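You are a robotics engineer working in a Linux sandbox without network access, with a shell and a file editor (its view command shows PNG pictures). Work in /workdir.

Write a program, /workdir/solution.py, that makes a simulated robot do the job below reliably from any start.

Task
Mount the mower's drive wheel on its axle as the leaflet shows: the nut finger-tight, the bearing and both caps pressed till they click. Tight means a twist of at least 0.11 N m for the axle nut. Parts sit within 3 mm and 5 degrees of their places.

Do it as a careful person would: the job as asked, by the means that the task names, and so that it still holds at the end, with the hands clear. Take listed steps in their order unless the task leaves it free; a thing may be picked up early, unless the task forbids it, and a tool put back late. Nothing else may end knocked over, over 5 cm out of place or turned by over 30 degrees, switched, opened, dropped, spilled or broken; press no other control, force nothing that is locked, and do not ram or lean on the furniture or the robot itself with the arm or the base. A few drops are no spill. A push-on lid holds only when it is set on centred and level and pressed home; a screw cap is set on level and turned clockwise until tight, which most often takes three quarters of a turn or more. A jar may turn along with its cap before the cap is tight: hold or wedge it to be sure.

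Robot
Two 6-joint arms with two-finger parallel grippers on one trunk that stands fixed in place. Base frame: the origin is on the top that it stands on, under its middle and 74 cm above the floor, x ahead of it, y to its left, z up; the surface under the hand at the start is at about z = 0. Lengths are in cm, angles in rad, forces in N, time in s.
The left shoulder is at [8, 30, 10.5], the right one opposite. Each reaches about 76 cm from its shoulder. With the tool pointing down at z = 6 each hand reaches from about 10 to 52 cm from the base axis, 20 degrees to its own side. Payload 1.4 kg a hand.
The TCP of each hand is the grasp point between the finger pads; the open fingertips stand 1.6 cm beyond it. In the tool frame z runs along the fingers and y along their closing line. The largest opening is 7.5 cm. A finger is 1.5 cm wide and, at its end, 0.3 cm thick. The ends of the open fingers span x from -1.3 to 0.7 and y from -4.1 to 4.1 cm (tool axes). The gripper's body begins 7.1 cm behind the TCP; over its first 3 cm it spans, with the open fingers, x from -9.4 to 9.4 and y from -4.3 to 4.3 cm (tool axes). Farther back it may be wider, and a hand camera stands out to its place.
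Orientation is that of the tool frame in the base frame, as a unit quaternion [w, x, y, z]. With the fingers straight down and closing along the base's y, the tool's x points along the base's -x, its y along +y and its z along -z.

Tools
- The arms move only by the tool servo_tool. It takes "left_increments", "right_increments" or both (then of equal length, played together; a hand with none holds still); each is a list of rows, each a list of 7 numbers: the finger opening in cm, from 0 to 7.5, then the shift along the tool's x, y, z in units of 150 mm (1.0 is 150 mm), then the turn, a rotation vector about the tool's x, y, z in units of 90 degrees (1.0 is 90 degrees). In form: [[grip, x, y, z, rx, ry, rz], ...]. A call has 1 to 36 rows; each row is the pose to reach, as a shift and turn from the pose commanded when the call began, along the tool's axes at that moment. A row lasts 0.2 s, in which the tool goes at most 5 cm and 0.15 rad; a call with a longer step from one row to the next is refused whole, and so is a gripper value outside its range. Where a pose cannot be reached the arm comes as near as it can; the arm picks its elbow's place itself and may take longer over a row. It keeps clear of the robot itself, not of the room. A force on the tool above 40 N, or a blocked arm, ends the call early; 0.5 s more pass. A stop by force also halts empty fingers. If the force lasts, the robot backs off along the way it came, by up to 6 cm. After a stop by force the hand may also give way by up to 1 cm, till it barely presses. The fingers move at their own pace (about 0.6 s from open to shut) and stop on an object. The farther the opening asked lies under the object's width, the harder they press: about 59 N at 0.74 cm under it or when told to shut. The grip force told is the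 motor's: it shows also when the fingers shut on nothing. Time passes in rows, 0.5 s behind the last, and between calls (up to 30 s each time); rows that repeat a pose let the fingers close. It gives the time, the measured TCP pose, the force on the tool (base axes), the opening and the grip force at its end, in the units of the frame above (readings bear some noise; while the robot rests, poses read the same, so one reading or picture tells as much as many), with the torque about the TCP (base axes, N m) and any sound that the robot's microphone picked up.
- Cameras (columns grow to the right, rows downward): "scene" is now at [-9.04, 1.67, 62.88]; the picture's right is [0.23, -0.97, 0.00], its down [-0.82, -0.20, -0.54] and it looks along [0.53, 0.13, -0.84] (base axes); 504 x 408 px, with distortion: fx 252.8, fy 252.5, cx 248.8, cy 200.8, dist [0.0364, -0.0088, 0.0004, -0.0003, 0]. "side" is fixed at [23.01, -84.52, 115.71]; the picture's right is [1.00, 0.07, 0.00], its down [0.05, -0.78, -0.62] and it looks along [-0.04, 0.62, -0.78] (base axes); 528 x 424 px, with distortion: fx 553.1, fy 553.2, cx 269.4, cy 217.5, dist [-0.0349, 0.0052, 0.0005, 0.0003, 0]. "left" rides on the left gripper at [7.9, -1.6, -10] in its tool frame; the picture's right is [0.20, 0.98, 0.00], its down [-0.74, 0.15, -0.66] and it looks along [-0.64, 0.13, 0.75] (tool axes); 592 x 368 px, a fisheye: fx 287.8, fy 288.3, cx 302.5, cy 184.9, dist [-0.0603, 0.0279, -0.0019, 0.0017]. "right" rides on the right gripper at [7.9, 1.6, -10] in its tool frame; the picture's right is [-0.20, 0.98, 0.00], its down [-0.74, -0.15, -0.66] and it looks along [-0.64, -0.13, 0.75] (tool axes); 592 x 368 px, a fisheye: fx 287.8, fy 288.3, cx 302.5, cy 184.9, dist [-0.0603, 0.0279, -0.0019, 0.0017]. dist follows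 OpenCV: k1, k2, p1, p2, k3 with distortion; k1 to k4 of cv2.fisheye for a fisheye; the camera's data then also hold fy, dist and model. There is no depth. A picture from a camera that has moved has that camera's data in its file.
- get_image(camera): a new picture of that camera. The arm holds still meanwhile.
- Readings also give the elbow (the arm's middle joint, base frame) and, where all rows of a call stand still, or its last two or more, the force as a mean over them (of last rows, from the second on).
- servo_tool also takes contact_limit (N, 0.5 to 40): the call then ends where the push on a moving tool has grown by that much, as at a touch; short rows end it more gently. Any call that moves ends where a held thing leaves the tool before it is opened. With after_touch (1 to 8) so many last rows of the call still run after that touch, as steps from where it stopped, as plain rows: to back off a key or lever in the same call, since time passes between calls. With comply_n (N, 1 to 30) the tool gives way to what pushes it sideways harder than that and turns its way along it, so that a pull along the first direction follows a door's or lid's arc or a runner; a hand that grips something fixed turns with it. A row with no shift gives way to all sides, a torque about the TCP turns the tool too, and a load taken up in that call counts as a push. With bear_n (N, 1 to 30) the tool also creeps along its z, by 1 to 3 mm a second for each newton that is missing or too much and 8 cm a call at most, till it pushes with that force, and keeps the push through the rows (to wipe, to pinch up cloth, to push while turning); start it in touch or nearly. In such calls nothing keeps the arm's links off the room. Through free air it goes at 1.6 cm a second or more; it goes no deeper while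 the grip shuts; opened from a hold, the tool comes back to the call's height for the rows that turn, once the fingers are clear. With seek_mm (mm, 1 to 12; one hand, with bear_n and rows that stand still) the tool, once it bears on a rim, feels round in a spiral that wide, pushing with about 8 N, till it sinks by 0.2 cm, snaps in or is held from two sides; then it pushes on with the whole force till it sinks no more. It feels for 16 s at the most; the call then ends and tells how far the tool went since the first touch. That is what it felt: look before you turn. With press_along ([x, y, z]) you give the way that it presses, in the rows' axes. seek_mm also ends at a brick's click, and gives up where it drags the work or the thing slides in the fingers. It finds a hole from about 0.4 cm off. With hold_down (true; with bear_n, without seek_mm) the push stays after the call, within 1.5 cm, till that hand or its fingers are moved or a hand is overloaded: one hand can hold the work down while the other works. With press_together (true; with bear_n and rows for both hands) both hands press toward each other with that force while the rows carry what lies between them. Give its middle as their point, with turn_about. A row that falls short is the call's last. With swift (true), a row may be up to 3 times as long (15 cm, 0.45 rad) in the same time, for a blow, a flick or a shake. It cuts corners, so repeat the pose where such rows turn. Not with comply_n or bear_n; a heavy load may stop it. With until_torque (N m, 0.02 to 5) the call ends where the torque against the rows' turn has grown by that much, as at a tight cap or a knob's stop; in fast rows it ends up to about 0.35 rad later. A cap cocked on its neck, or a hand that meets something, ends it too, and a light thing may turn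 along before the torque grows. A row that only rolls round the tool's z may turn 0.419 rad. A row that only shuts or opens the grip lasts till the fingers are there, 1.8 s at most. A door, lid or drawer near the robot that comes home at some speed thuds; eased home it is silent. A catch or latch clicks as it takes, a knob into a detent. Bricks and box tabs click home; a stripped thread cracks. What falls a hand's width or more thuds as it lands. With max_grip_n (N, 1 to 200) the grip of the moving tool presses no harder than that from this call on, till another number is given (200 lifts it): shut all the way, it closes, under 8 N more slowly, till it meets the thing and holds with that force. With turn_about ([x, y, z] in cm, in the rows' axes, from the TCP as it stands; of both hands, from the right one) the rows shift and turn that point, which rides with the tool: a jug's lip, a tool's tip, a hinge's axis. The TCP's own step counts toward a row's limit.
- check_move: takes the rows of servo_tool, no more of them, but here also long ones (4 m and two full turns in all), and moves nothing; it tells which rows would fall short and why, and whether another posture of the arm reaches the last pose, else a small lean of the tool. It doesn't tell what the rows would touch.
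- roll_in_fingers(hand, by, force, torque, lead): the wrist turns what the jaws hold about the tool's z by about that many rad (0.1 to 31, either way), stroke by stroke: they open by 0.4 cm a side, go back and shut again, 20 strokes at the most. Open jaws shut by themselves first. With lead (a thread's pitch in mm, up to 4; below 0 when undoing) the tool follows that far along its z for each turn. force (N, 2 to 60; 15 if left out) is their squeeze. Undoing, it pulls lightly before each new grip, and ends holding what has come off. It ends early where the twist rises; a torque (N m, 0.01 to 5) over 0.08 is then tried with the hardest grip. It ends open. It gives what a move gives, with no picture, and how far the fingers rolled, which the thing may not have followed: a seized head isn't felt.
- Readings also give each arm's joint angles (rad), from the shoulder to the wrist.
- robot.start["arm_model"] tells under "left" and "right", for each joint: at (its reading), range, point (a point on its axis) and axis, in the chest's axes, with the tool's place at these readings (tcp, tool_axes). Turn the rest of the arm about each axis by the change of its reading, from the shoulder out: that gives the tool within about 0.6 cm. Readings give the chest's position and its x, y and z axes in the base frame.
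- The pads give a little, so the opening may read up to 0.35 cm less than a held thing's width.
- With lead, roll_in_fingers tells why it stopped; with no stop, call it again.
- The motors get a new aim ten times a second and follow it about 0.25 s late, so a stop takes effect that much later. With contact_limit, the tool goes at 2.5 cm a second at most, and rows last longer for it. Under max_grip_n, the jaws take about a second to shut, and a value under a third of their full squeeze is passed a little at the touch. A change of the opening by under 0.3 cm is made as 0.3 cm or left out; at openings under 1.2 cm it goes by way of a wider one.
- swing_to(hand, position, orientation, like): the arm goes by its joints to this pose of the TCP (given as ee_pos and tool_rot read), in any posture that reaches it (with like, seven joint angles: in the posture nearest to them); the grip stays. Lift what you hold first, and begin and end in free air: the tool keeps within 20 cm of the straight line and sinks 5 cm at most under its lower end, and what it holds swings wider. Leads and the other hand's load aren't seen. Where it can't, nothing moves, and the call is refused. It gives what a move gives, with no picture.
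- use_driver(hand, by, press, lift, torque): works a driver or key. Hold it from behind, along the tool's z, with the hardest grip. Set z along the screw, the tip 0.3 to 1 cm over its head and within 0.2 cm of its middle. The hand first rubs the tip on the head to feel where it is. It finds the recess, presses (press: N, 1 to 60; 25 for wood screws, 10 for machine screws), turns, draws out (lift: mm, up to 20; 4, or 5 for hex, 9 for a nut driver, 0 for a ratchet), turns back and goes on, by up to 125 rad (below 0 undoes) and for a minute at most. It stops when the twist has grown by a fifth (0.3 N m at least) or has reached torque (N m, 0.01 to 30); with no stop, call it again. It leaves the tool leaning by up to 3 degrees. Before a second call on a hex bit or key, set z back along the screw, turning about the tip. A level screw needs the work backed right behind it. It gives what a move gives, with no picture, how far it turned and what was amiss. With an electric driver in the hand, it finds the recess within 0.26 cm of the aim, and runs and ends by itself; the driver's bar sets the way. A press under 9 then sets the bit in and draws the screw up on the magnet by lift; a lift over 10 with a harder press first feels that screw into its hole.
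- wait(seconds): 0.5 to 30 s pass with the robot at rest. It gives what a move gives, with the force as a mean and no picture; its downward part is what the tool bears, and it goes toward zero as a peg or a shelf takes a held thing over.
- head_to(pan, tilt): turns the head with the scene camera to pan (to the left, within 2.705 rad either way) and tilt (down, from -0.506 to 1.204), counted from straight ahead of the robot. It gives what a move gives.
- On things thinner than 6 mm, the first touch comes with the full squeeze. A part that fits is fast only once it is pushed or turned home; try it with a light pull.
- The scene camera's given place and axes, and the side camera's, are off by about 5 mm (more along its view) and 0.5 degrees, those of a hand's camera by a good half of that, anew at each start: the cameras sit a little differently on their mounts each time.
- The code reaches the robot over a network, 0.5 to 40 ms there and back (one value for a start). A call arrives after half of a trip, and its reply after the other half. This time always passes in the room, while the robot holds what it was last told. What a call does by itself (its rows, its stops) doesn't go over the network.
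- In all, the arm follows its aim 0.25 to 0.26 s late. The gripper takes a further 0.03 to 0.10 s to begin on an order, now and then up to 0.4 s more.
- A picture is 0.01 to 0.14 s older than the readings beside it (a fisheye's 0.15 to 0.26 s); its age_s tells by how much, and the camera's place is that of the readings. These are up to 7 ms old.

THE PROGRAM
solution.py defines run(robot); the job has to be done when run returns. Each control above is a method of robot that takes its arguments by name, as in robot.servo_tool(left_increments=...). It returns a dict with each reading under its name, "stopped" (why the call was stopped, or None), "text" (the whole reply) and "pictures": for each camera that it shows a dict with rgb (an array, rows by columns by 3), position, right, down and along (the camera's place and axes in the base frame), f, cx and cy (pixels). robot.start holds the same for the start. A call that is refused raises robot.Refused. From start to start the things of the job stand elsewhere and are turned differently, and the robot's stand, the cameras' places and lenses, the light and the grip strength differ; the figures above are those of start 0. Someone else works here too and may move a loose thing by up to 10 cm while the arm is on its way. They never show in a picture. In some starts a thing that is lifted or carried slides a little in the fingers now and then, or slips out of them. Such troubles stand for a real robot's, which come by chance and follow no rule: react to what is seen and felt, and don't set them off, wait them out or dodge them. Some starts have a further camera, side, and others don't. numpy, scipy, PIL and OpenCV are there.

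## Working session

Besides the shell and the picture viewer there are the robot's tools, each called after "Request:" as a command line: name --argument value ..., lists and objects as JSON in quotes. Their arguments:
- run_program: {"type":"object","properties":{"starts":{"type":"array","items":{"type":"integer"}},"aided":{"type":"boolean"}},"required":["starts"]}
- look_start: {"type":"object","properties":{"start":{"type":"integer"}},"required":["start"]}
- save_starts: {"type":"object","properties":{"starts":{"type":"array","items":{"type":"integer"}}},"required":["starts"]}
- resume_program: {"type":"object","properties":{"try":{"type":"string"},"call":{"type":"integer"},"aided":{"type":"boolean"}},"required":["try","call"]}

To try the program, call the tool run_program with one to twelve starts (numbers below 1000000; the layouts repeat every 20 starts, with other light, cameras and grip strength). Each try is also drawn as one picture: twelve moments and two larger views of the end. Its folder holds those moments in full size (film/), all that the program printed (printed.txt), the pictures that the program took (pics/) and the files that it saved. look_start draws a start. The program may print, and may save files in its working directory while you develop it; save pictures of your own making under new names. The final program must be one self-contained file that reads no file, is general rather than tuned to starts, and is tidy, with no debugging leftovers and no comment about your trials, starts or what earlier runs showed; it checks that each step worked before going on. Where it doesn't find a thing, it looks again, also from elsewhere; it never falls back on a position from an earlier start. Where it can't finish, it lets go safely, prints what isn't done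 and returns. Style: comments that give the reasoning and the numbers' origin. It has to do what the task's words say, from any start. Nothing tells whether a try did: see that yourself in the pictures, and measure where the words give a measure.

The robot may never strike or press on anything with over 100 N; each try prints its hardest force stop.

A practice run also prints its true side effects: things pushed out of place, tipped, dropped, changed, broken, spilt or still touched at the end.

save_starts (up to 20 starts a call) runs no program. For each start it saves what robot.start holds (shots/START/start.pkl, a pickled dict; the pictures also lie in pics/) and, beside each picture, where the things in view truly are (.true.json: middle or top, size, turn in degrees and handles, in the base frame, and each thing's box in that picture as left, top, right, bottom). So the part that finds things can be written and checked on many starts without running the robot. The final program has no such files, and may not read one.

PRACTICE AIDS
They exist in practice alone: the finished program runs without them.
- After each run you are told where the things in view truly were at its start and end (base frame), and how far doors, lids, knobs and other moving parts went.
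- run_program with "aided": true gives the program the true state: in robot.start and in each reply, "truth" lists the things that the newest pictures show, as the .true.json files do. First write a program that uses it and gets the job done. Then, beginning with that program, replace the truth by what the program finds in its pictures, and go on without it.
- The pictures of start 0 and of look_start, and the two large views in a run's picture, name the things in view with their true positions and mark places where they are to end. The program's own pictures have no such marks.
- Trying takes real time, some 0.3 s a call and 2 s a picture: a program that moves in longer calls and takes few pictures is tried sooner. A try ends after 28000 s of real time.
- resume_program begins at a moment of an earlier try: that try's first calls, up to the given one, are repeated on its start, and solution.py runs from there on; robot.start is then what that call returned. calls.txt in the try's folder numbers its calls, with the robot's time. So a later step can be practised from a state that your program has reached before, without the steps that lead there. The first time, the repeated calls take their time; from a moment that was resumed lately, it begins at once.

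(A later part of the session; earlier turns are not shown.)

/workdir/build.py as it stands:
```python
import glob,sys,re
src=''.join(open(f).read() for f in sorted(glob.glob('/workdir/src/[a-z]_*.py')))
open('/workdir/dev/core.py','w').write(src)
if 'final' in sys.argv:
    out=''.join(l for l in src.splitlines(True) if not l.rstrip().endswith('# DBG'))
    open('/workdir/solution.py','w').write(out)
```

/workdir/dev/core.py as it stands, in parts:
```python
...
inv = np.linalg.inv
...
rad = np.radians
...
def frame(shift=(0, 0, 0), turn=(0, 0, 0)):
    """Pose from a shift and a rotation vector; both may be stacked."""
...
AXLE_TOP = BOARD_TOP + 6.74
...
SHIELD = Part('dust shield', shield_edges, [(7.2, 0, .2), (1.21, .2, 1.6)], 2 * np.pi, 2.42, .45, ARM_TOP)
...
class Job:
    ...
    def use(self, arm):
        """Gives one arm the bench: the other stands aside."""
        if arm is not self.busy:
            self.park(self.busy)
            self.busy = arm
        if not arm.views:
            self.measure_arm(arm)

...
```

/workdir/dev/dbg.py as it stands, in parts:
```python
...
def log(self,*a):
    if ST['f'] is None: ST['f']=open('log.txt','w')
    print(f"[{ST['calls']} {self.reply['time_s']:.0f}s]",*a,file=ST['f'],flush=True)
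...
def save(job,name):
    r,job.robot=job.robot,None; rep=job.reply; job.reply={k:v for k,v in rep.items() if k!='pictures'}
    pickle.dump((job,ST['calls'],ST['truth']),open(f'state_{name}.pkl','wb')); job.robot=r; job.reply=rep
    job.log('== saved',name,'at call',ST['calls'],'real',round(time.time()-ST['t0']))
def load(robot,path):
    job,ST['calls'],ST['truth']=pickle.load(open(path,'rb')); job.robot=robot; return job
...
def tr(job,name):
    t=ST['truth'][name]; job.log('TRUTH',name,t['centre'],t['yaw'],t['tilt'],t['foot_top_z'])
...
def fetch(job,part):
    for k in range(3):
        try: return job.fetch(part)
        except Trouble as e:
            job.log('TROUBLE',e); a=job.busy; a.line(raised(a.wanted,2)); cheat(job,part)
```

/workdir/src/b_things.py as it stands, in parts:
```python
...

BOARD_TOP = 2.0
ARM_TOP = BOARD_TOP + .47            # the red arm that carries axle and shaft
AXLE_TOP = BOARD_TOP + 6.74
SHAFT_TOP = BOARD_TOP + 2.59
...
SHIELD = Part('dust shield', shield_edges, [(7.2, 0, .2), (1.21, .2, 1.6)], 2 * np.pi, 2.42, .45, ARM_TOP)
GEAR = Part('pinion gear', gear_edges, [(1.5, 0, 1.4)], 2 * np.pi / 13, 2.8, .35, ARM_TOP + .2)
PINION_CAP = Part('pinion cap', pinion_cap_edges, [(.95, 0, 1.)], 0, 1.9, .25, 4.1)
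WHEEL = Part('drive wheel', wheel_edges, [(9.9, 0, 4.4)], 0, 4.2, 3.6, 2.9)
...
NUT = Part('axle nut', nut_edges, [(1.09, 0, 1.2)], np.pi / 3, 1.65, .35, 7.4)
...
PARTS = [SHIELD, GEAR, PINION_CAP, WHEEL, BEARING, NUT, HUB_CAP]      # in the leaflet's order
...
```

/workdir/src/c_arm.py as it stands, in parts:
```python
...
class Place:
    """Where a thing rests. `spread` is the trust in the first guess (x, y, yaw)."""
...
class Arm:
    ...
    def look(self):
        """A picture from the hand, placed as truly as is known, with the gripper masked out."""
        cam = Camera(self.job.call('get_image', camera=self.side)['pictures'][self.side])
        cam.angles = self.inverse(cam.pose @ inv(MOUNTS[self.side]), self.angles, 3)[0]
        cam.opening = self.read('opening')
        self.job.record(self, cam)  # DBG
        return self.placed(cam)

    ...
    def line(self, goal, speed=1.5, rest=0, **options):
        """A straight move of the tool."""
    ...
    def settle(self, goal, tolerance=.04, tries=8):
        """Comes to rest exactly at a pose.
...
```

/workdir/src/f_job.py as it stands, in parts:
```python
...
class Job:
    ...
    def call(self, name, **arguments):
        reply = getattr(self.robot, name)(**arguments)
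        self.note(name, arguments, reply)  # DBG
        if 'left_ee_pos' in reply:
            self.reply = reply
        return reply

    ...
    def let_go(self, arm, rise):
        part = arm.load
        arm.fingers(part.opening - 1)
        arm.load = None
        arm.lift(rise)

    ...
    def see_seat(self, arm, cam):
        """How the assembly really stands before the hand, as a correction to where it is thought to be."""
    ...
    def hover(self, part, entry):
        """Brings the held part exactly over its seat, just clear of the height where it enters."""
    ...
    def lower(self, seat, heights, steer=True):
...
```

Request:
resume_program --try "010_start3" --call 26 --aided true

```text
start 3: the program crashed; ended at 60 s after 17 calls; force stops 0; side effects: wh shield is still touched; picture: runs/011_start3/film.png
truly, at the start (base frame, cm): dust shield middle [35.9, -6.4, 0.8], turned 139.0 degrees; pinion gear middle [20.0, -0.7, 0.7], turned 26.0 degrees; drive wheel middle [37.2, 36.6, 2.2], turned 100.0 degrees; pinion cap middle [25.2, 10.6, 0.5], turned 125.0 degrees; wheel bearing middle [27.0, -22.4, 0.6], turned -172.0 degrees; axle nut middle [26.3, -36.9, 0.6], turned 123.0 degrees; hub cap middle [37.4, -27.9, 1.5], turned 105.0 degrees; carburetor middle [40.7, -49.5, 2.6], turned -102.0 degrees; insulator block middle [30.7, -49.3, 0.7], turned -82.0 degrees; hank of rope middle [69.0, -33.0, 4.4], turned -84.0 degrees; wheel leaflet middle [64.4, 10.0, 13.3], turned -95.0 degrees; carburetor gasket middle [37.0, -60.0, 1.5], turned -90.0 degrees; spacer plate middle [43.5, -60.0, 1.6], turned -90.0 degrees; gasket stand middle [37.0, -60.0, 0.7], turned -90.0 degrees; port gasket middle [30.5, -60.0,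 1.5], turned -90.0 degrees; paint can middle [66.0, 64.0, 7.9], turned -70.0 degrees
truly, at the end (base frame, cm): dust shield middle [31.7, 16.1, 9.5], turned -90.0 degrees; pinion gear middle [20.0, -0.7, 0.7], turned 26.0 degrees; drive wheel middle [37.2, 36.6, 2.2], turned 100.0 degrees; pinion cap middle [25.2, 10.6, 0.5], turned 125.0 degrees; wheel bearing middle [27.0, -22.4, 0.6], turned -172.0 degrees; axle nut middle [26.3, -36.9, 0.6], turned 123.0 degrees; hub cap middle [37.4, -27.9, 1.5], turned 105.0 degrees; insulator block middle [30.7, -49.3, 0.7], turned -82.0 degrees; port gasket middle [30.5, -60.0, 1.5], turned -90.0 degrees; carburetor gasket middle [37.0, -60.0, 1.5], turned -90.0 degrees; gasket stand middle [37.0, -60.0, 0.7], turned -90.0 degrees; wheel leaflet middle [64.4, 10.0, 13.3], turned -95.0 degrees; carburetor middle [40.7, -49.5, 2.6], turned -102.0 degrees; spacer plate middle [43.5, -60.0, 1.6], turned -90.0 degrees
Traceback (most recent call last):
  File "solution.py", line 11, in run
    job.lower(s,e+np.array([0,-.3,-.6,-1.]),False)
    ~~~~~~~~~^^^^^^^^^^^^^^^^^^^^^^^^^^^^^^^^^^^^^
  File "/workdir/dev/core.py", line 951, in lower
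    self.log(f'  lower {height:.2f} at', np.round(off * [1, 1, 1, 57.3, 57.3, 57.3], 2), 'F', arm.read('mean force'))  # DBG
                                                                                              ~~~~~~~~^^^^^^^^^^^^^^
  File "/workdir/dev/core.py", line 425, in read
    return self.job.reply[f'{self.side}_{key}']
           ~~~~~~~~~~~~~~^^^^^^^^^^^^^^^^^^^^^^
KeyError: 'left_mean force'
```

```bash
cd /workdir; cat $(ls -d runs/* | tail -1)/log.txt | cut -c1-200
```

```text
[26 41s]   travel left 48 [[36.9, -5.9, 8.0], [31.8, 15.8, 15.5], [31.8, 15.8, 12.3]]
[30 49s]   settled 1 [-0.01  0.02 -0.09  0.26  0.07 -0.03] lag [  2.1 -11.8   3.1  -0.3   6.4   5.3]
[31 49s]   load moved [-0.01 -0.   -0.01  0.09 -0.05 -0.07] opening 2.45
[31 49s]   fit 1 pic 1 held dust shield: share 0.76 seen 0.86 [32.07 16.11  9.62  0.3   0.16  0.9 ]
[31 49s]   seat moved [ 0.07  0.1  -0.02  0.03  0.08  0.08]
[31 49s]   fit 2 pic 1 seat: share 1.00 seen 0.08 [32.08 16.23 -0.02  0.02  0.08  0.99]
[32 50s]   settled 0 [-0.01 -0.04 -0.03  0.25  0.17 -0.1 ] lag [  2.1 -11.8   3.1  -0.3   6.4   5.3]
[33 50s]   load moved [ 0.    0.   -0.    0.02 -0.03  0.08] opening 2.45
[33 50s]   fit 3 pic 2 held dust shield: share 0.76 seen 0.86 [32.01 16.15  9.19  0.36  0.16  1.04]
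[33 50s]   seat moved [ 0.07  0.1  -0.    0.    0.1   0.05]
[33 50s]   fit 4 pic 2 seat: share 1.00 seen 0.09 [32.08 16.23 -0.    0.    0.1   0.96]
[33 50s] == saved hover at call 33 real 30
[33 50s] offset 0 0.15
[42 59s]   settled 7 [ 0.06  0.18  0.12 -0.52  0.01  0.02] lag [-3.3 -1.5 -4.3 -4.5 -4.6 -3.1]
```

```bash
cd /workdir; sed -i "s/'F', arm.read('mean force'))/'F', arm.read('force'))/" src/f_job.py; python3 build.py; cat > solution.py <<'E'
import sys
sys.path.insert(0,'/workdir/dev')
from dbg import *
def run(robot):
    job=load(robot,'/workdir/runs/010_start3/state_shield.pkl'); L,R=job.arms
    seat=job.hover(SHIELD,AXLE_TOP); e=AXLE_TOP-SHIELD.seat
    job.save('hover')
    for dx,dy in ((0,.15),(0,-.15),(.15,0),(-.15,0),(0,.3),(0,-.3),(.3,0),(-.3,0),(0,0)):
        job.log('offset',dx,dy); s=seat@frame((dx,dy,0))
        L.settle(s@frame((0,0,e+.4))@inv(L.hold),.05)
        job.lower(s,e+np.array([0,-.4,-.8,-1.2]),False)
        job.call('get_image',camera='left'); tr(job,SHIELD.name)
        if dx or dy: L.line(s@frame((0,0,e+1.5))@inv(L.hold)); L.lag*=0
    job.lower(seat,[4.5,3.5,2.6,2.3,2,1.7,1.4,1,.5,0,-.3,-.6],False)
    job.call('get_image',camera='left'); tr(job,SHIELD.name)
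    job.let_go(L,8); job.mounted[SHIELD]=job.seat(SHIELD)
    job.see_seat(L,L.look());tr(job,SHIELD.name)
    job.save('shield_on')
E
```

```text
(no output)
```

Request:
resume_program --try "010_start3" --call 26 --aided true

```text
start 3: the program ran to its end; ended at 168 s after 131 calls; force stops 0; side effects: none; picture: runs/012_start3/film.png
truly, at the start (base frame, cm): dust shield middle [35.9, -6.4, 0.8], turned 139.0 degrees; pinion gear middle [20.0, -0.7, 0.7], turned 26.0 degrees; drive wheel middle [37.2, 36.6, 2.2], turned 100.0 degrees; pinion cap middle [25.2, 10.6, 0.5], turned 125.0 degrees; wheel bearing middle [27.0, -22.4, 0.6], turned -172.0 degrees; axle nut middle [26.3, -36.9, 0.6], turned 123.0 degrees; hub cap middle [37.4, -27.9, 1.5], turned 105.0 degrees; carburetor middle [40.7, -49.5, 2.6], turned -102.0 degrees; insulator block middle [30.7, -49.3, 0.7], turned -82.0 degrees; hank of rope middle [69.0, -33.0, 4.4], turned -84.0 degrees; wheel leaflet middle [64.4, 10.0, 13.3], turned -95.0 degrees; carburetor gasket middle [37.0, -60.0, 1.5], turned -90.0 degrees; spacer plate middle [43.5, -60.0, 1.6], turned -90.0 degrees; gasket stand middle [37.0, -60.0, 0.7], turned -90.0 degrees; port gasket middle [30.5, -60.0, 1.5], turned -90.0 degrees; paint can middle [66.0, 64.0, 7.9], turned -70.0 degrees
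truly, at the end (base frame, cm): dust shield middle [31.4, 16.1, 3.1], turned -89.0 degrees; pinion gear middle [20.0, -0.7, 0.7], turned 26.0 degrees; drive wheel middle [37.2, 36.6, 2.2], turned 100.0 degrees; pinion cap middle [25.2, 10.6, 0.5], turned 125.0 degrees; wheel bearing middle [27.0, -22.4, 0.6], turned -172.0 degrees; axle nut middle [26.3, -36.9, 0.6], turned 123.0 degrees; hub cap middle [37.4, -27.9, 1.5], turned 105.0 degrees; insulator block middle [30.7, -49.3, 0.7], turned -82.0 degrees; port gasket middle [30.5, -60.0, 1.5], turned -90.0 degrees; carburetor gasket middle [37.0, -60.0, 1.5], turned -90.0 degrees; gasket stand middle [37.0, -60.0, 0.7], turned -90.0 degrees; wheel leaflet middle [64.4, 10.0, 13.3], turned -95.0 degrees; carburetor middle [40.7, -49.5, 2.6], turned -102.0 degrees; spacer plate middle [43.5, -60.0, 1.6], turned -90.0 degrees
```

```bash
cd /workdir; cat $(ls -d runs/* | tail -1)/log.txt | cut -c1-200 | tail -n +12
```

```text
[37 54s] == saved hover at call 37 real 15
[37 54s] offset 0 0.15
[46 62s]   settled 7 [-0.01  0.07 -0.02  0.08 -0.15  0.25] lag [0.1 8.2 2.  1.6 4.6 0.4]
[47 63s]   lower 6.27 at [-0.05 -0.01  6.29 -0.03  0.14  0.28] F [-0.1, 0.6, 1.0]
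[48 64s]   lower 5.87 at [ 0.   -0.09  5.92 -0.24  0.04  0.19] F [1.2, -0.4, 1.9]
[49 65s]   lower 5.47 at [-0.01 -0.03  5.35 -0.13  0.09  0.26] F [-0.1, -0.7, 1.5]
[50 66s]   lower 5.07 at [-0.02 -0.08  5.04 -0.29  0.14  0.2 ] F [0.5, -0.1, 0.4]
[51 66s] TRUTH dust shield [31.5, 16.2, 8.1] -89.0 1 [7.1, 9.0]
[52 67s] offset 0 -0.15
[56 72s]   settled 3 [ 0.02 -0.01  0.01  0.01 -0.07  0.1 ] lag [ 3.9  3.6  5.4 -6.2  2.4 -0. ]
[57 72s]   lower 6.27 at [ 0.11 -0.03  6.41 -0.11 -0.13  0.08] F [0.2, 0.1, 1.6]
[58 73s]   lower 5.87 at [ 0.04 -0.02  6.06 -0.11 -0.13  0.08] F [0.2, 1.2, 0.9]
[59 74s]   lower 5.47 at [ 0.05 -0.15  5.63 -0.11 -0.12  0.08] F [1.4, 0.0, 0.8]
[60 75s]   lower 5.07 at [-0.06 -0.08  5.21 -0.07  0.04  0.1 ] F [0.8, 0.5, 0.7]
[61 75s] TRUTH dust shield [31.5, 16.0, 8.3] -89.0 1 [7.3, 9.2]
[62 76s] offset 0.15 0
[71 85s]   settled 7 [ 0.08  0.07 -0.07 -0.22 -0.17  0.02] lag [-0.4 -1.9 -9.9 -2.5 -1.   1.2]
[72 86s]   lower 6.27 at [ 0.25 -0.07  6.51 -0.31 -0.51  0.  ] F [2.5, -2.3, -0.3]
[73 87s]   lower 5.87 at [ 0.29 -0.06  6.26 -0.31 -0.51  0.  ] F [1.9, -2.3, 1.7]
[74 88s]   lower 5.47 at [ 0.28 -0.12  6.25 -0.55 -0.78 -0.06] F [1.9, -0.5, 4.4]
[75 89s]   lower 5.07 at [ 0.24 -0.15  6.25 -0.58 -0.92 -0.18] F [2.9, -2.2, 7.5]
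[76 89s] TRUTH dust shield [31.9, 16.0, 9.3] -89.0 1 [8.3, 10.3]
[77 90s] offset -0.15 0
[80 94s]   settled 2 [-0.03 -0.01 -0.07  0.13 -0.01  0.25] lag [-1.2 -3.1  0.2 -4.2  1.1 -0.1]
[81 95s]   lower 6.27 at [-0.01 -0.04  6.23 -0.08  0.    0.26] F [2.1, -1.4, 1.0]
[82 96s]   lower 5.87 at [ 0.07 -0.01  5.91 -0.12 -0.16  0.23] F [1.7, -1.4, 1.5]
[83 96s]   lower 5.47 at [ 0.14 -0.05  5.62 -0.24 -0.22  0.31] F [1.0, -0.9, 0.3]
[84 97s]   lower 5.07 at [ 0.08 -0.05  5.21 -0.22 -0.21  0.21] F [0.9, -0.7, 0.2]
[85 97s] TRUTH dust shield [31.5, 16.1, 8.3] -89.0 1 [7.4, 9.2]
[86 99s] offset 0 0.3
[88 101s]   settled 1 [-0.01 -0.04 -0.03  0.21 -0.05 -0.08] lag [ 2.2 -2.3  3.7 -3.1  1.2 -1.7]
[89 102s]   lower 6.27 at [-0.15  0.05  6.24  0.14  0.38 -0.09] F [2.6, -1.9, 2.3]
[90 103s]   lower 5.87 at [-0.14  0.05  6.23  0.15  0.39 -0.19] F [3.2, -2.5, 5.3]
[91 104s]   lower 5.47 at [-0.15 -0.    6.22 -0.16 -0.04 -0.18] F [4.0, -2.4, 8.0]
[92 105s]   lower 5.07 at [-0.15 -0.04  6.2  -0.49 -0.87 -0.32] F [2.9, -0.9, 7.7]
[93 105s] TRUTH dust shield [31.4, 16.5, 9.3] -89.0 1 [8.3, 10.3]
[94 106s] offset 0 -0.3
[99 111s]   settled 4 [-0.01  0.01 -0.11  0.21  0.05 -0.02] lag [ 3.2 -0.7 -5.9 -1.9  2.6  1.1]
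[100 112s]   lower 6.27 at [ 0.09 -0.06  6.29 -0.11 -0.12  0.08] F [0.6, 0.3, 0.5]
[101 113s]   lower 5.87 at [ 0.11 -0.08  6.25 -0.11 -0.11  0.08] F [2.8, -1.9, 2.9]
[102 114s]   lower 5.47 at [ 0.09 -0.09  6.25 -0.4  -0.54 -0.01] F [2.3, -0.5, 5.4]
[103 115s]   lower 5.07 at [ 0.11 -0.09  6.23 -0.65 -1.08  0.06] F [2.0, 0.1, 6.9]
[104 115s] TRUTH dust shield [31.7, 15.8, 9.3] -89.0 2 [8.3, 10.4]
[105 116s] offset 0.3 0
[112 123s]   settled 6 [-0.02  0.02 -0.05  0.12 -0.    0.24] lag [-2.3  3.3 -8.3  1.1  1.5  3.8]
[113 124s]   lower 6.27 at [ 0.2  -0.09  6.49 -0.23 -0.23  0.31] F [-0.1, 0.4, -0.4]
[114 125s]   lower 5.87 at [ 0.23 -0.11  6.26 -0.28 -0.38  0.28] F [0.7, -1.1, 2.7]
[115 126s]   lower 5.47 at [ 0.26 -0.08  6.25 -0.18 -0.33  0.3 ] F [2.6, -2.3, 5.3]
[116 127s]   lower 5.07 at [ 0.27 -0.08  6.25 -0.62 -0.98  0.33] F [1.1, -2.5, 7.9]
[117 127s] TRUTH dust shield [32.0, 16.0, 9.3] -89.0 1 [8.3, 10.4]
[118 128s] offset -0.3 0
[127 137s]   settled 7 [ 0.    0.02  0.11 -0.28  0.17  0.04] lag [ 1.1  6.4 -4.6  0.6  2.3  1.9]
[128 138s]   lower 6.27 at [ 0.16 -0.1   6.57 -0.14 -0.53 -0.08] F [0.8, -0.4, 0.6]
[129 139s]   lower 5.87 at [ 0.14  0.01  6.06 -0.11 -0.39  0.04] F [1.5, -1.4, 1.2]
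[130 140s]   lower 5.47 at [ 0.12 -0.02  5.67 -0.11 -0.39  0.04] F [0.3, -0.4, 1.6]
[131 141s]   lower 5.07 at [ 0.13 -0.03  5.37 -0.14 -0.53 -0.08] F [0.6, 1.1, 0.5]
[132 141s] TRUTH dust shield [31.3, 16.1, 8.4] -89.0 1 [7.5, 9.4]
[133 142s] offset 0 0
[136 146s]   settled 2 [ 0.03 -0.02 -0.01 -0.21  0.07  0.13] lag [-0.4  9.7  4.2 -6.8 -3.5 -1.6]
[137 146s]   lower 6.27 at [ 0.04  0.02  6.18 -0.02 -0.09  0.09] F [0.1, -0.3, 1.8]
[138 147s]   lower 5.87 at [ 0.14 -0.02  5.82 -0.16 -0.3   0.05] F [-1.0, -1.4, 0.3]
[139 148s]   lower 5.47 at [ 0.09  0.01  5.34 -0.05 -0.23 -0.04] F [-1.0, -0.2, 1.0]
[140 149s]   lower 5.07 at [ 0.02  0.01  4.98 -0.07  0.02  0.1 ] F [-1.4, -0.3, 1.0]
[141 149s] TRUTH dust shield [31.5, 16.1, 8.0] -89.0 1 [7.1, 8.9]
[142 151s]   lower 4.50 at [ 0.05  0.01  4.4  -0.05  0.02 -0.  ] F [-0.1, -0.7, 1.0]
[143 152s]   lower 3.50 at [ 0.03 -0.03  3.4  -0.15 -0.03 -0.02] F [0.4, -0.2, 1.6]
[144 154s]   lower 2.60 at [ 0.04 -0.06  2.54 -0.26 -0.06 -0.09] F [-0.4, -0.4, 1.8]
[145 155s]   lower 2.30 at [ 0.05 -0.04  2.29 -0.3  -0.23 -0.06] F [0.2, -0.6, 1.3]
[146 156s]   lower 2.00 at [ 0.07 -0.07  1.98 -0.29 -0.23 -0.06] F [-0.3, 0.5, 1.2]
[147 157s]   lower 1.70 at [ 0.07 -0.06  1.66 -0.26 -0.08  0.07] F [-0.1, 0.9, 0.9]
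[148 158s]   lower 1.40 at [ 0.07 -0.06  1.45 -0.26 -0.06 -0.09] F [-0.2, -0.2, 0.7]
[149 159s]   lower 1.00 at [ 0.09 -0.04  0.96 -0.35 -0.13 -0.05] F [-0.5, -1.1, 1.7]
[150 160s]   lower 0.50 at [ 0.1  -0.05  0.59 -0.44 -0.18 -0.07] F [-0.2, -1.1, 0.8]
[151 162s]   lower 0.00 at [ 0.06 -0.12  0.08 -0.45 -0.16 -0.12] F [0.3, -1.1, 1.5]
[152 163s]   lower -0.30 at [ 0.06 -0.14  0.04 -0.45 -0.16 -0.12] F [0.9, -0.4, 4.1]
[153 164s]   lower -0.60 at [ 0.08 -0.12  0.03 -0.44 -0.17 -0.07] F [2.8, -1.9, 6.4]
[154 164s] TRUTH dust shield [31.5, 16.1, 3.1] -89.0 1 [2.2, 4.0]
[157 168s]   seat moved [ 0.09  0.21 -0.    0.09 -0.11  0.03]
[157 168s]   fit 5 pic 3 seat: share 0.96 seen 0.27 [32.1  16.34 -0.    0.09 -0.11  0.94]
[157 168s] TRUTH dust shield [31.4, 16.1, 3.1] -89.0 0 [2.3, 3.9]
[157 168s] == saved shield_on at call 157 real 133
```

```bash
cd /workdir; sed -i "s/^BOARD_TOP = 2.0/BOARD_TOP = 1.8/; s/^ARM_TOP = BOARD_TOP + .47 /ARM_TOP = BOARD_TOP + .48 /; s/^AXLE_TOP = BOARD_TOP + 6.74/AXLE_TOP = BOARD_TOP + 6.72/" src/b_things.py; sed -i "s/1.9, .25, 4.1)/1.9, .25, 3.9)/" src/b_things.py; python3 build.py; cat >> dev/dbg.py <<'E'
def peek(job,part):
    job.busy.look(); tr(job,part.name)
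E
cat > solution.py <<'E'
import sys
sys.path.insert(0,'/workdir/dev')
from dbg import *
def run(robot):
    job=Job(robot); L,R=job.arms; job.main=L; job.busy=R
    job.base=Place(31.4,16.1,rad(1),spread=(.6,.6,rad(1)))
    for t in robot.start['truth']:
        for p in PARTS:
            if p.name==t['name']: job.places[p]=Place(*t['centre'][:2],rad(t['yaw']+{SHIELD:90,NUT:30}.get(p,0)))
    job.use(L)
    job.save('cal')
    fetch(job,SHIELD)
    seat=job.hover(SHIELD,AXLE_TOP); e=AXLE_TOP-SHIELD.seat
    job.lower(seat,e+np.array([.25,0,-.4,-.8]))
    job.lower(seat,[2.6,2.,1.4,0,-.4],False)
    job.let_go(L,8); job.mounted[SHIELD]=job.seat(SHIELD); peek(job,SHIELD)
    job.save('shield_on')
    fetch(job,GEAR)
    job.gseat=seat=job.hover(GEAR,SHAFT_TOP); e=SHAFT_TOP-GEAR.seat
    job.save('gear_hover')
    job.lower(seat,e+np.array([.25,0,-.4,-.8])); peek(job,GEAR)
    job.lower(seat,[.5,0,-.4,-.8],False); peek(job,GEAR)
    job.let_go(L,6); job.mounted[GEAR]=job.seat(GEAR); peek(job,GEAR)
    job.save('gear_on')
    fetch(job,PINION_CAP)
    job.gseat=seat=job.hover(PINION_CAP,SHAFT_TOP); e=SHAFT_TOP-PINION_CAP.seat
    job.save('cap_hover')
    job.lower(seat,e+np.array([.25,0,-.4,-.8])); peek(job,PINION_CAP)
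    job.lower(seat,[-.8,-1.2,-1.6,-2,-2.5,-3,-3.5],False); peek(job,PINION_CAP)
    job.lower(seat,[-1.5,-.3],False)
    job.let_go(L,6); job.mounted[PINION_CAP]=job.seat(PINION_CAP); peek(job,PINION_CAP)
    job.save('cap_on')
E
```

```text
(no output)
```

Request:
run_program --starts '[3]' --aided true

```text
start 3: the program ran to its end; ended at 223 s after 165 calls; force stops 0; side effects: none; picture: runs/013_start3/film.png
truly, at the start (base frame, cm): dust shield middle [35.9, -6.4, 0.8], turned 139.0 degrees; pinion gear middle [20.0, -0.7, 0.7], turned 26.0 degrees; drive wheel middle [37.2, 36.6, 2.2], turned 100.0 degrees; pinion cap middle [25.2, 10.6, 0.5], turned 125.0 degrees; wheel bearing middle [27.0, -22.4, 0.6], turned -172.0 degrees; axle nut middle [26.3, -36.9, 0.6], turned 123.0 degrees; hub cap middle [37.4, -27.9, 1.5], turned 105.0 degrees; carburetor middle [40.7, -49.5, 2.6], turned -102.0 degrees; insulator block middle [30.7, -49.3, 0.7], turned -82.0 degrees; hank of rope middle [69.0, -33.0, 4.4], turned -84.0 degrees; wheel leaflet middle [64.4, 10.0, 13.3], turned -95.0 degrees; carburetor gasket middle [37.0, -60.0, 1.5], turned -90.0 degrees; spacer plate middle [43.5, -60.0, 1.6], turned -90.0 degrees; gasket stand middle [37.0, -60.0, 0.7], turned -90.0 degrees; port gasket middle [30.5, -60.0, 1.5], turned -90.0 degrees; paint can middle [66.0, 64.0, 7.9], turned -70.0 degrees
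truly, at the end (base frame, cm): dust shield middle [31.5, 16.0, 3.1], turned -88.0 degrees; pinion gear middle [36.5, 16.0, 3.3], turned 76.0 degrees; drive wheel middle [37.2, 36.6, 2.2], turned 100.0 degrees; pinion cap middle [36.5, 16.0, 4.5], turned -160.0 degrees; wheel bearing middle [27.0, -22.4, 0.6], turned -172.0 degrees; axle nut middle [26.3, -36.9, 0.6], turned 123.0 degrees; hub cap middle [37.4, -27.9, 1.5], turned 105.0 degrees; insulator block middle [30.7, -49.3, 0.7], turned -82.0 degrees; port gasket middle [30.5, -60.0, 1.5], turned -90.0 degrees; wheel leaflet middle [64.4, 10.0, 13.3], turned -95.0 degrees; carburetor gasket middle [37.0, -60.0, 1.5], turned -90.0 degrees; gasket stand middle [37.0, -60.0, 0.7], turned -90.0 degrees; carburetor middle [40.7, -49.5, 2.6], turned -102.0 degrees; spacer plate middle [43.5, -60.0, 1.6], turned -90.0 degrees
```

```bash
cd /workdir; cat $(ls -d runs/* | tail -1)/log.txt | cut -c1-230 | tail -n +24 | grep -v fingers
```

```text
[13 24s] calibrate left [2.1 0.8 1.7 0.5 1.1 0.3 2.9 0.6 3.  0.3 2.3] dq [-1.35 -0.41 -0.59 -0.15 -1.71  3.73  0.19] foot [-0.06  0.02 -0.4 ] [ 0.32 -0.15] mount [ 0.34 -0.15 -0.37] [-0.17  0.11  0.19] last [32.02  15.941  0.01 ]
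[13 24s] == saved cal at call 13 real 20
[13 24s] fetch dust shield [105.3  27.2  28.3  31.2  52.2 137.1]
[13 24s]   travel left 32 [[32.0, 15.9, 13.5], [35.8, -6.2, 6.2], [35.8, -6.2, 6.2]]
[15 29s]   fit 13 pic 7 dust shield: share 0.89 seen 0.94 [  36.68   -6.66    0.2     0.08   -0.82 -130.58]
[15 29s] calibrate left [2.4 0.7 2.3 0.5 1.3 0.3 2.7 0.5 2.9 0.3 2.1 1.7] dq [-1.44 -0.47 -0.43 -0.05 -1.86  3.63  0.53] foot [-0.05  0.01 -0.44] [ 0.42 -0.27] mount [ 0.34 -0.15 -0.37] [-0.16  0.13  0.19] last [36.625 -6.536 -2.2
[19 34s]   settled 3 [-0.14  0.   -0.   -0.09 -0.39  0.13] lag [-1.   7.9 -1.   4.5 -5.1 -2.7]
[20 34s]   fit 14 pic 8 dust shield: share 0.76 seen 0.93 [  36.83   -6.38   -0.01   -0.24   -0.26 -130.23]
[20 34s] calibrate left [0.7 2.3 0.5 1.6 0.3 2.9 0.5 2.8 0.3 2.1 3.8 3.3] dq [-1.35 -0.44 -0.34 -0.06 -1.79  3.65  0.58] foot [-0.05  0.01 -0.44] [ 0.34 -0.32] mount [ 0.33 -0.15 -0.37] [-0.16  0.13  0.19] last [36.671 -6.453 -2.2
[23 37s]   settled 2 [ 0.03  0.03  0.06  0.   -0.06  0.07] lag [ -2.7   5.1 -11.1   9.3  -4.8  -6.3]
[24 39s]   settled 0 [ 0.02  0.01  0.17  0.   -0.05  0.07] lag [ -2.7   5.1 -11.1   9.3  -4.8  -6.3]
[26 40s]   load moved [-0.01  0.    0.04  0.27 -0.15 -0.09] opening 2.45
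[26 40s]   fit 15 pic 9 held dust shield: share 0.76 seen 0.86 [  36.73   -6.47    0.03   -0.11   -0.42 -130.56]
[28 42s]   load moved [-0.   -0.    0.   -0.1  -0.05  0.09] opening 2.45
[28 42s]   fit 16 pic 10 held dust shield: share 0.68 seen 0.86 [  36.73   -6.51    3.22   -0.18   -0.74 -130.5 ]
[28 42s]   travel left 50 [[36.5, -6.3, 12.0], [31.8, 15.7, 15.5], [31.8, 15.7, 12.2]]
[32 51s]   settled 1 [ 0.01 -0.01 -0.16  0.28 -0.04  0.13] lag [-3.9 -7.2  0.9 -4.   2.9  2.7]
[33 51s]   load moved [ 0.    0.01 -0.01 -0.01  0.15 -0.62] opening 2.45
[33 51s]   fit 17 pic 11 held dust shield: share 0.79 seen 0.85 [31.89 15.99  9.34  0.01  0.51  0.06]
[33 51s]   seat moved [ 0.13 -0.   -0.03  0.04  0.03  0.04]
[33 51s]   fit 18 pic 11 seat: share 1.00 seen 0.03 [31.98 15.98 -0.03  0.04  0.03  0.57]
[34 52s]   settled 0 [-0.04  0.03 -0.07 -0.28 -0.02 -0.15] lag [-3.9 -7.2  0.9 -4.   2.9  2.7]
[35 52s]   load moved [-0.   -0.    0.01 -0.01 -0.07 -0.19] opening 2.45
[35 52s]   fit 19 pic 12 held dust shield: share 0.80 seen 0.85 [31.9  15.92  8.98  0.02 -0.18  0.26]
[35 52s]   seat moved [ 0.08 -0.   -0.02  0.01  0.02  0.07]
[35 52s]   fit 20 pic 12 seat: share 1.00 seen 0.03 [31.94 15.98 -0.02  0.01  0.02  0.6 ]
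[36 53s]   lower 6.49 at [ 0.06  0.03  6.57 -0.09 -0.17 -0.11] F [2.4, -1.2, 1.0]
[37 54s]   lower 6.24 at [ 0.   -0.01  6.37 -0.09 -0.17 -0.11] F [1.9, -1.3, 0.7]
[38 55s]   lower 5.84 at [-0.   -0.01  6.05 -0.09 -0.17  0.05] F [1.7, -0.7, -0.1]
[39 56s]   lower 5.44 at [-0.01  0.07  5.61  0.01 -0.11  0.06] F [1.5, -1.2, 0.2]
[40 59s]   lower 2.60 at [ 0.15 -0.    3.   -0.38 -0.95  0.07] F [-1.0, 0.4, 0.8]
[41 60s]   lower 2.00 at [ 0.18  0.01  2.42 -0.35 -0.79  0.09] F [-0.1, 0.9, 0.8]
[42 62s]   lower 1.40 at [ 0.14 -0.03  1.92 -0.38 -0.94  0.07] F [0.1, 0.4, 1.8]
[43 64s]   lower 0.00 at [ 0.21 -0.    0.55 -0.37 -0.95  0.23] F [-1.2, -0.4, 1.1]
[44 64s]   lower -0.40 at [ 0.2  -0.01  0.07 -0.37 -0.94  0.23] F [-0.8, -0.3, 1.4]
[47 69s] TRUTH dust shield [31.5, 16.0, 3.1] -89.0 0 [2.3, 3.9]
[47 69s] == saved shield_on at call 47 real 60
[47 69s] fetch pinion gear [21.3 21.  22.8 26.1 30.7 50.2]
[47 69s]   travel left 34 [[32.0, 15.8, 12.4], [19.9, -0.5, 6.0], [19.9, -0.5, 6.0]]
[50 75s]   fit 21 pic 14 pinion gear: share 0.93 seen 1.00 [20.76 -1.26  0.04 -0.05  0.26 25.86]
[50 75s] calibrate left [2.3 0.5 1.5 0.3 2.9 0.5 2.8 0.3 2.1 3.7 3.3 1.2] dq [-1.36 -0.37 -0.35 -0.07 -1.8   3.65  0.56] foot [-0.05  0.01 -0.44] [ 0.32 -0.39] mount [ 0.33 -0.15 -0.37] [-0.16  0.13  0.19] last [20.771 -1.27   0.4
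[52 78s]   settled 1 [-0.01 -0.04 -0.03 -0.    0.04 -0.21] lag [-3.9 10.4 -0.5 -1.2 -5.8 -5.4]
[53 78s]   fit 22 pic 15 pinion gear: share 0.89 seen 1.00 [20.91 -1.12  0.02 -0.07 -0.08 26.56]
[53 78s] calibrate left [0.5 1.6 0.3 2.9 0.5 2.8 0.3 2.1 3.7 3.3 2.8 2.8] dq [-1.32 -0.36 -0.4  -0.01 -1.78  3.68  0.57] foot [-0.05  0.   -0.47] [ 0.3  -0.39] mount [ 0.33 -0.15 -0.37] [-0.16  0.14  0.19] last [20.826 -1.211  0.4
[54 79s]   settled 0 [-0.01 -0.04 -0.1  -0.13 -0.15 -0.2 ] lag [-3.9 10.4 -0.5 -1.2 -5.8 -5.4]
[59 85s]   settled 3 [-0.11  0.02 -0.11 -0.06 -0.06 -0.01] lag [ 2.   2.4 -1.4 -1.4 -1.2 10. ]
[61 86s]   load moved [-0.07 -0.06  0.01  0.87 -0.08 -0.19] opening 2.42
[61 86s]   fit 23 pic 16 held pinion gear: share 0.73 seen 0.59 [20.82 -1.3  -0.    0.84  0.18 26.03]
[63 88s]   load moved [-0.    0.03  0.02 -0.21 -0.08  0.54] opening 2.42
[63 88s]   fit 24 pic 17 held pinion gear: share 0.88 seen 0.59 [20.68 -1.06  2.45  1.65  0.3  26.55]
[63 88s]   travel left 47 [[20.6, -1.0, 4.9], [36.6, 16.1, 15.5], [36.6, 16.1, 7.8]]
[67 95s]   settled 2 [-0.06  0.01 -0.07  0.04 -0.16  0.32] lag [ -4.7 -12.4   4.8  -1.8  -0.5   0.8]
[68 95s]   load moved [ 0.    0.03  0.03  0.05 -0.01 -0.23] opening 2.42
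[68 95s]   fit 25 pic 18 held pinion gear: share 1.00 seen 0.59 [36.76 16.03  5.32  0.13  0.17 75.56]
[68 95s]   seat moved [0.24 0.03 0.   0.21 0.01 0.21]
[68 95s]   fit 26 pic 18 seat: share 0.94 seen 0.47 [32.08 16.    0.    0.21  0.01  0.74]
[72 99s]   settled 3 [ 0.   -0.02 -0.   -0.05  0.07  0.13] lag [-2.6  9.6 -9.5 -1.5  7.1  0.4]
[73 99s]   load moved [-0.01  0.02  0.01  0.11  0.12 -0.19] opening 2.42
[73 99s]   fit 27 pic 19 held pinion gear: share 0.98 seen 0.59 [37.1  16.06  4.91  0.14  0.06 75.69]
[73 99s]   seat moved [ 0.26  0.03 -0.01  0.28  0.03  0.28]
[73 99s]   fit 28 pic 19 seat: share 0.93 seen 0.45 [32.09 16.   -0.01  0.28  0.03  0.81]
[73 99s] == saved gear_hover at call 73 real 87
[74 100s]   lower 2.16 at [ 0.09 -0.16  2.38 -0.41 -0.12  0.  ] F [-1.1, -0.4, 0.9]
[75 101s]   lower 1.91 at [ 0.07 -0.19  2.23 -0.52 -0.13  0.  ] F [1.4, -1.2, 0.1]
[76 102s]   lower 1.51 at [-0.    0.03  1.81 -0.17 -0.08  0.12] F [1.2, -0.4, 3.0]
[77 103s]   lower 1.11 at [-0.08 -0.02  1.52 -0.41  0.02  0.22] F [0.4, 0.5, 1.4]
[78 103s] TRUTH pinion gear [36.5, 16.0, 4.7] 76.0 1 [4.0, 5.5]
[79 105s]   lower 0.50 at [-0.06 -0.03  0.91 -0.29  0.03  0.24] F [-0.3, 0.1, 1.2]
[80 106s]   lower 0.00 at [-0.01 -0.03  0.36 -0.4   0.03  0.35] F [-0.9, 0.2, 1.4]
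[81 107s]   lower -0.40 at [-0.05 -0.04  0.05 -0.4   0.03  0.35] F [0.4, -0.8, 3.4]
[82 108s]   lower -0.80 at [-0.06 -0.04  0.03 -0.39  0.03  0.35] F [1.6, -1.1, 4.1]
[83 108s] TRUTH pinion gear [36.5, 16.0, 3.3] 76.0 1 [2.5, 4.0]
[86 112s] TRUTH pinion gear [36.5, 16.0, 3.3] 76.0 0 [2.6, 4.0]
[86 112s] == saved gear_on at call 86 real 102
[86 112s] fetch pinion cap [73.7 75.7 72.3 73.  75.2 78.1]
[86 112s]   ferry [np.float64(55.2), np.float64(54.6)]
[86 112s]   travel left 56 [[36.9, 16.0, 10.3], [11.2, 49.3, 15.0], [11.2, 49.3, 15.0]]
[87 118s]   travel right 79 [[11.2, -49.3, 15.0], [16.3, -11.7, 15.5], [24.6, 3.1, 15.0]]
[90 126s]   fit 29 pic 23 base: share 0.63 seen 0.89 [31.37 15.51  0.78  1.55  2.3  -2.85]
[90 126s] calibrate right [0.1 0.4] dq [ 0.85  1.1  -0.91 -0.14  2.45 -2.9   0.  ] foot [0.03 0.03 0.02] [-0.04 -0.  ] mount [ 0.08 -0.21  0.41] [0.1  0.04 0.07] last [31.83  15.963  0.009]
[90 126s]   travel right 11 [[25.2, 3.4, 14.7], [22.2, -1.2, 20.0], [22.2, -1.2, 20.0]]
[92 129s]   fit 31 pic 24 base: share 0.70 seen 1.00 [31.89 16.05  0.23  0.05  0.11  0.27]
[92 129s] calibrate right [1.2 0.4 1.2 0.3] dq [ 0.73  0.47 -0.01 -0.54  2.33 -3.16 -0.29] foot [ 0.07  0.13 -0.  ] [-0.11 -0.07] mount [ 0.08 -0.2   0.4 ] [0.12 0.02 0.08] last [31.82  15.94   0.009]
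[92 129s]   travel right 13 [[22.1, -1.3, 19.8], [20.3, 5.6, 14.0], [20.3, 5.6, 14.0]]
[94 131s]   fit 33 pic 25 base: share 0.65 seen 0.86 [31.55 16.19  0.14  0.18 -0.09  0.76]
[94 131s] calibrate right [3.6 0.5 0.6 0.8 3.5 0.6] dq [ 0.17 -0.07  0.87 -0.61  1.61 -3.51  0.04] foot [ 0.23  0.33 -0.  ] [-0.23 -0.56] mount [ 0.09 -0.23  0.43] [ 0.04 -0.01  0.09] last [31.783 15.9    0.008]
[94 131s]   travel right 6 [[20.4, 5.4, 14.0], [24.6, 3.1, 13.5], [24.6, 3.1, 13.5]]
[96 134s]   fit 35 pic 26 base: share 0.68 seen 0.68 [31.68 15.79  0.02  0.01  0.38  0.36]
[96 134s] calibrate right [3.2 0.3 0.6 0.6 4.  0.6 2.2 0.7] dq [ 0.38 -0.15  0.75 -0.51  1.67 -3.16  0.03] foot [ 0.35  0.29 -0.05] [-0.38 -0.63] mount [ 0.08 -0.22  0.42] [0.06 0.06 0.07] last [31.762 15.906  0.007]
[96 134s]   travel right 13 [[19.7, -5.6, 12.0]]
[98 137s]   fit 37 pic 27 base: share 0.63 seen 0.69 [31.29 15.9  -0.08  0.12  0.16  0.72]
[98 137s] calibrate right [4.  0.3 2.2 0.5 3.2 0.6 2.1 0.6 3.6 0.4] dq [ 1.1   0.36 -0.65  0.53  1.63 -2.02  0.03] foot [ 0.78  0.05 -0.31] [-0.47 -0.85] mount [ 0.07 -0.23  0.41] [0.07 0.05 0.06] last [31.721 15.958  0.002]
[98 137s]   travel right 13 [[19.8, -5.4, 12.1], [24.6, 3.1, 13.5], [24.6, 3.1, 13.5]]
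[100 140s]   fit 39 pic 28 base: share 0.68 seen 0.77 [31.59 16.   -0.05 -0.16  0.12  0.34]
[100 140s] calibrate right [4.8 0.5 2.1 0.4 2.4 0.8 2.7 0.7 3.1 0.5 2.7 0.5] dq [ 0.97  0.28 -0.59  0.48  1.5  -2.11  0.02] foot [ 0.79  0.06 -0.33] [-0.5  -0.93] mount [ 0.08 -0.22  0.41] [0.11 0.01 0.04] last [31.721 15.955  0.0
[100 140s]   travel right 18 [[24.6, 3.1, 13.5], [24.7, 10.2, 8.0], [24.7, 10.2, 5.7]]
[102 144s]   fit 41 pic 29 pinion cap: share 1.00 seen 1.00 [ 25.73  11.03  -0.13   0.05   0.05 125.01]
[102 144s] calibrate right [0.6 2.2 0.4 2.5 0.8 2.7 0.7 3.  0.5 2.7 0.5 1.7] dq [ 0.99  0.23 -0.57  0.5   1.53 -2.1   0.02] foot [ 0.79  0.07 -0.32] [-0.51 -0.88] mount [ 0.08 -0.22  0.41] [0.12 0.01 0.04] last [25.652 10.999  2.1
[104 146s]   settled 1 [-0.03  0.03  0.04 -0.2   0.07  0.05] lag [1.5 9.6 1.5 0.5 5.8 2. ]
[105 146s]   fit 42 pic 30 pinion cap: share 0.97 seen 1.00 [ 25.71  10.98  -0.07  -0.01   0.06 125.03]
[105 146s] calibrate right [2.3 0.5 2.7 0.8 2.8 0.7 3.  0.5 2.7 0.5 1.6 1.3] dq [ 1.01  0.18 -0.59  0.54  1.55 -2.09  0.02] foot [ 0.79  0.08 -0.32] [-0.52 -0.84] mount [ 0.08 -0.22  0.41] [0.13 0.   0.04] last [25.665 10.992  2.1
[106 148s]   settled 0 [-0.04 -0.01  0.06 -0.17  0.05  0.16] lag [1.5 9.6 1.5 0.5 5.8 2. ]
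[108 150s]   settled 1 [-0.    0.01  0.06 -0.09  0.09  0.02] lag [-1.1 11.6  4.7 -5.7  2.5  1.6]
[110 151s]   load moved [ 0.06 -0.05  0.01 -0.19 -0.04  0.  ] opening 1.71
[110 151s]   fit 43 pic 31 held pinion cap: share 1.00 seen 0.47 [ 25.66  11.06  -0.01  -0.01  -0.34 125.05]
[112 153s]   load moved [ 0.01  0.03  0.   -0.2  -0.18 -0.  ] opening 1.71
[112 153s]   fit 44 pic 32 held pinion cap: share 0.95 seen 0.50 [ 25.56  10.86   2.1   -0.01   0.75 125.03]
[112 153s]   travel right 23 [[23.8, 8.0, 8.0], [20.7, 5.3, 5.0], [20.7, 5.3, 5.0]]
[115 159s]   settled 1 [ 0.05  0.01  0.   -0.07  0.25 -0.25] lag [ 1.4  6.9  5.5 -7.1 -4.5 -7.5]
[116 161s]   put down at [21.1   6.06 -0.07 -0.   -0.01  2.79]
[118 165s]   travel right 86 [[16.4, -5.1, 8.0], [11.2, -49.3, 15.0], [11.2, -49.3, 15.0]]
[120 172s] fetch pinion cap [26.5 26.  28.1 30.7 34.8 39.4]
[120 172s]   travel left 66 [[11.2, 49.3, 15.0], [17.2, 12.2, 8.0], [21.0, 6.2, 5.6]]
[123 178s]   fit 45 pic 33 pinion cap: share 0.97 seen 1.00 [ 21.59   5.08  -0.17   0.06  -0.04 159.85]
[123 178s] calibrate left [1.7 0.3 3.  0.5 2.8 0.3 2.1 3.7 3.2 2.8 2.8 1.8] dq [-1.3  -0.36 -0.42 -0.   -1.75  3.69  0.59] foot [-0.05  0.   -0.46] [ 0.28 -0.35] mount [ 0.33 -0.15 -0.37] [-0.16  0.14  0.19] last [21.531  5.152  2
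[125 181s]   settled 1 [ 0.06  0.02  0.05 -0.26  0.37  0.  ] lag [ 2.   5.4  6.4 -7.5  4.4  5.5]
[126 181s]   fit 46 pic 34 pinion cap: share 0.89 seen 1.00 [ 21.56   5.1   -0.08   0.01  -0.02 159.92]
[126 181s] calibrate left [0.3 3.  0.5 2.8 0.3 2.1 3.7 3.2 2.8 2.9 1.8 1.5] dq [-1.3  -0.38 -0.39 -0.02 -1.73  3.69  0.6 ] foot [-0.05  0.   -0.45] [ 0.26 -0.33] mount [ 0.33 -0.15 -0.37] [-0.16  0.14  0.19] last [21.533  5.142  2
[127 182s]   settled 0 [ 0.01  0.08  0.02 -0.32  0.27  0.  ] lag [ 2.   5.4  6.4 -7.5  4.4  5.5]
[131 186s]   settled 3 [ 0.02 -0.01 -0.04  0.14  0.17 -0.02] lag [-1.7  6.7  8.  -1.4  1.1  1.3]
[133 188s]   load moved [-0.03 -0.02  0.01 -0.    0.05  0.  ] opening 1.78
[133 188s]   fit 47 pic 35 held pinion cap: share 0.85 seen 0.53 [ 21.59   5.11   0.     0.02   0.28 159.84]
[135 190s]   load moved [-0.01 -0.03  0.    0.02 -0.03  0.  ] opening 1.78
[135 190s]   fit 48 pic 36 held pinion cap: share 0.55 seen 0.53 [ 21.55   5.25   2.56   0.88  -0.69 159.75]
[135 190s]   travel left 38 [[21.4, 5.3, 4.8], [36.7, 16.0, 15.5], [36.7, 16.0, 7.7]]
[142 200s]   settled 5 [ 0.03 -0.05 -0.01 -0.01  0.1   0.02] lag [ -5.6  11.6  -1.2 -11.   -3.8  -3.6]
[143 200s]   load moved [-0.   -0.01 -0.02 -0.06 -0.13 -0.  ] opening 1.78
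[143 200s]   fit 49 pic 37 held pinion cap: share 0.57 seen 0.55 [  36.94   16.08    5.38   -0.09    0.02 -164.54]
[143 200s]   seat moved [ 0.22 -0.04 -0.01  0.26  0.02  0.15]
[143 200s]   fit 50 pic 37 seat: share 0.92 seen 0.45 [32.07 15.94 -0.01  0.26  0.02  0.66]
[146 202s]   settled 2 [ 0.05 -0.03 -0.15  0.07  0.12 -0.11] lag [-0.8 10.4  7.3 -7.5  3.6 -0.7]
[147 202s]   load moved [-0.01  0.   -0.02 -0.02 -0.11  0.  ] opening 1.78
[147 202s]   fit 51 pic 38 held pinion cap: share 0.62 seen 0.55 [  37.19   16.      4.71    0.02    0.48 -164.44]
[147 202s]   seat moved [ 0.17 -0.09 -0.02  0.29  0.07 -0.02]
[147 202s]   fit 52 pic 38 seat: share 0.94 seen 0.45 [32.03 15.89 -0.02  0.29  0.07  0.5 ]
[147 202s] == saved cap_hover at call 147 real 175
[148 203s]   lower 0.74 at [-0.06 -0.11  0.58 -0.13  0.01  0.08] F [-0.4, 0.5, 2.5]
[149 204s]   lower 0.49 at [-0.08 -0.04  0.41  0.02  0.07  0.07] F [0.5, 0.4, 1.5]
[150 206s]   lower 0.09 at [-0.04  0.01  0.24  0.01  0.07  0.07] F [0.6, 0.6, 1.8]
[151 206s]   lower -0.31 at [-0.05  0.03  0.1   0.01  0.06  0.07] F [1.0, 1.4, 4.6]
[152 206s] TRUTH pinion cap [36.5, 16.0, 4.6] -165.0 0 [4.1, 5.1]
[153 208s]   lower -0.80 at [-0.09  0.05  0.09  0.11  0.27  0.06] F [3.6, -2.2, 8.0]
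[154 209s]   lower -1.20 at [-0.08  0.07  0.06  0.35  0.54  0.05] F [4.7, -1.9, 11.1]
[155 209s]    call servo_tool {} stopped: None {'heard': 'snap'}
[155 210s]   lower -1.60 at [-0.08  0.02 -0.05  0.45  0.76  0.03] F [2.4, -1.5, 11.6]
[156 211s]   lower -2.00 at [-0.09  0.05 -0.06  0.69  1.03  0.02] F [3.1, -0.3, 15.2]
[157 212s]   lower -2.50 at [-0.08  0.06 -0.07  0.74  1.14  0.02] F [2.8, -0.8, 15.9]
[158 214s]   lower -3.00 at [-0.08  0.08 -0.12  1.04  1.51  0.12] F [0.9, -0.4, 19.1]
[159 215s]   lower -3.50 at [-0.08  0.1  -0.15  1.28  1.79 -0.03] F [0.4, 0.6, 20.5]
[160 215s] TRUTH pinion cap [36.5, 16.0, 4.5] -162.0 1 [4.0, 5.0]
[161 217s]   lower -1.50 at [-0.16  0.03 -0.02  1.09  1.62  0.12] F [-3.9, 2.3, 9.1]
[162 219s]   lower -0.30 at [-0.13  0.05  0.01  0.73  1.14 -0.09] F [-5.5, 3.9, 1.5]
[165 223s] TRUTH pinion cap [36.5, 16.0, 4.5] -160.0 0 [4.0, 5.0]
[165 223s] == saved cap_on at call 165 real 197
```

```bash
cd /workdir; sed -i "s/1.9, .25, 3.9)/1.9, .25, 4.0)/; s/2.8, .35, ARM_TOP + .2)/2.6, .35, 2.58)/" src/b_things.py; python3 build.py; cat > solution.py <<'E'
import sys
sys.path.insert(0,'/workdir/dev')
from dbg import *
def run(robot):
    job=load(robot,'/workdir/runs/013_start3/state_cap_on.pkl'); L,R=job.arms
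    fetch(job,WHEEL); tr(job,WHEEL.name)
    job.save('wheel_held')
    job.gseat=seat=job.hover(WHEEL,AXLE_TOP); e=AXLE_TOP-WHEEL.seat; tr(job,WHEEL.name)
    job.save('wheel_hover')
    job.lower(seat,e+np.array([.25,0,-.4,-.8,-1.2,-1.6,-2,-2.4,-2.8])); peek(job,WHEEL)
    job.lower(seat,[2.2,1.7,1.2,.8,.4,0,-.4,-.8,-1.2],False); peek(job,WHEEL)
    job.let_go(L,4); peek(job,WHEEL)
    job.save('wheel_on')
E
```

```text
(no output)
```

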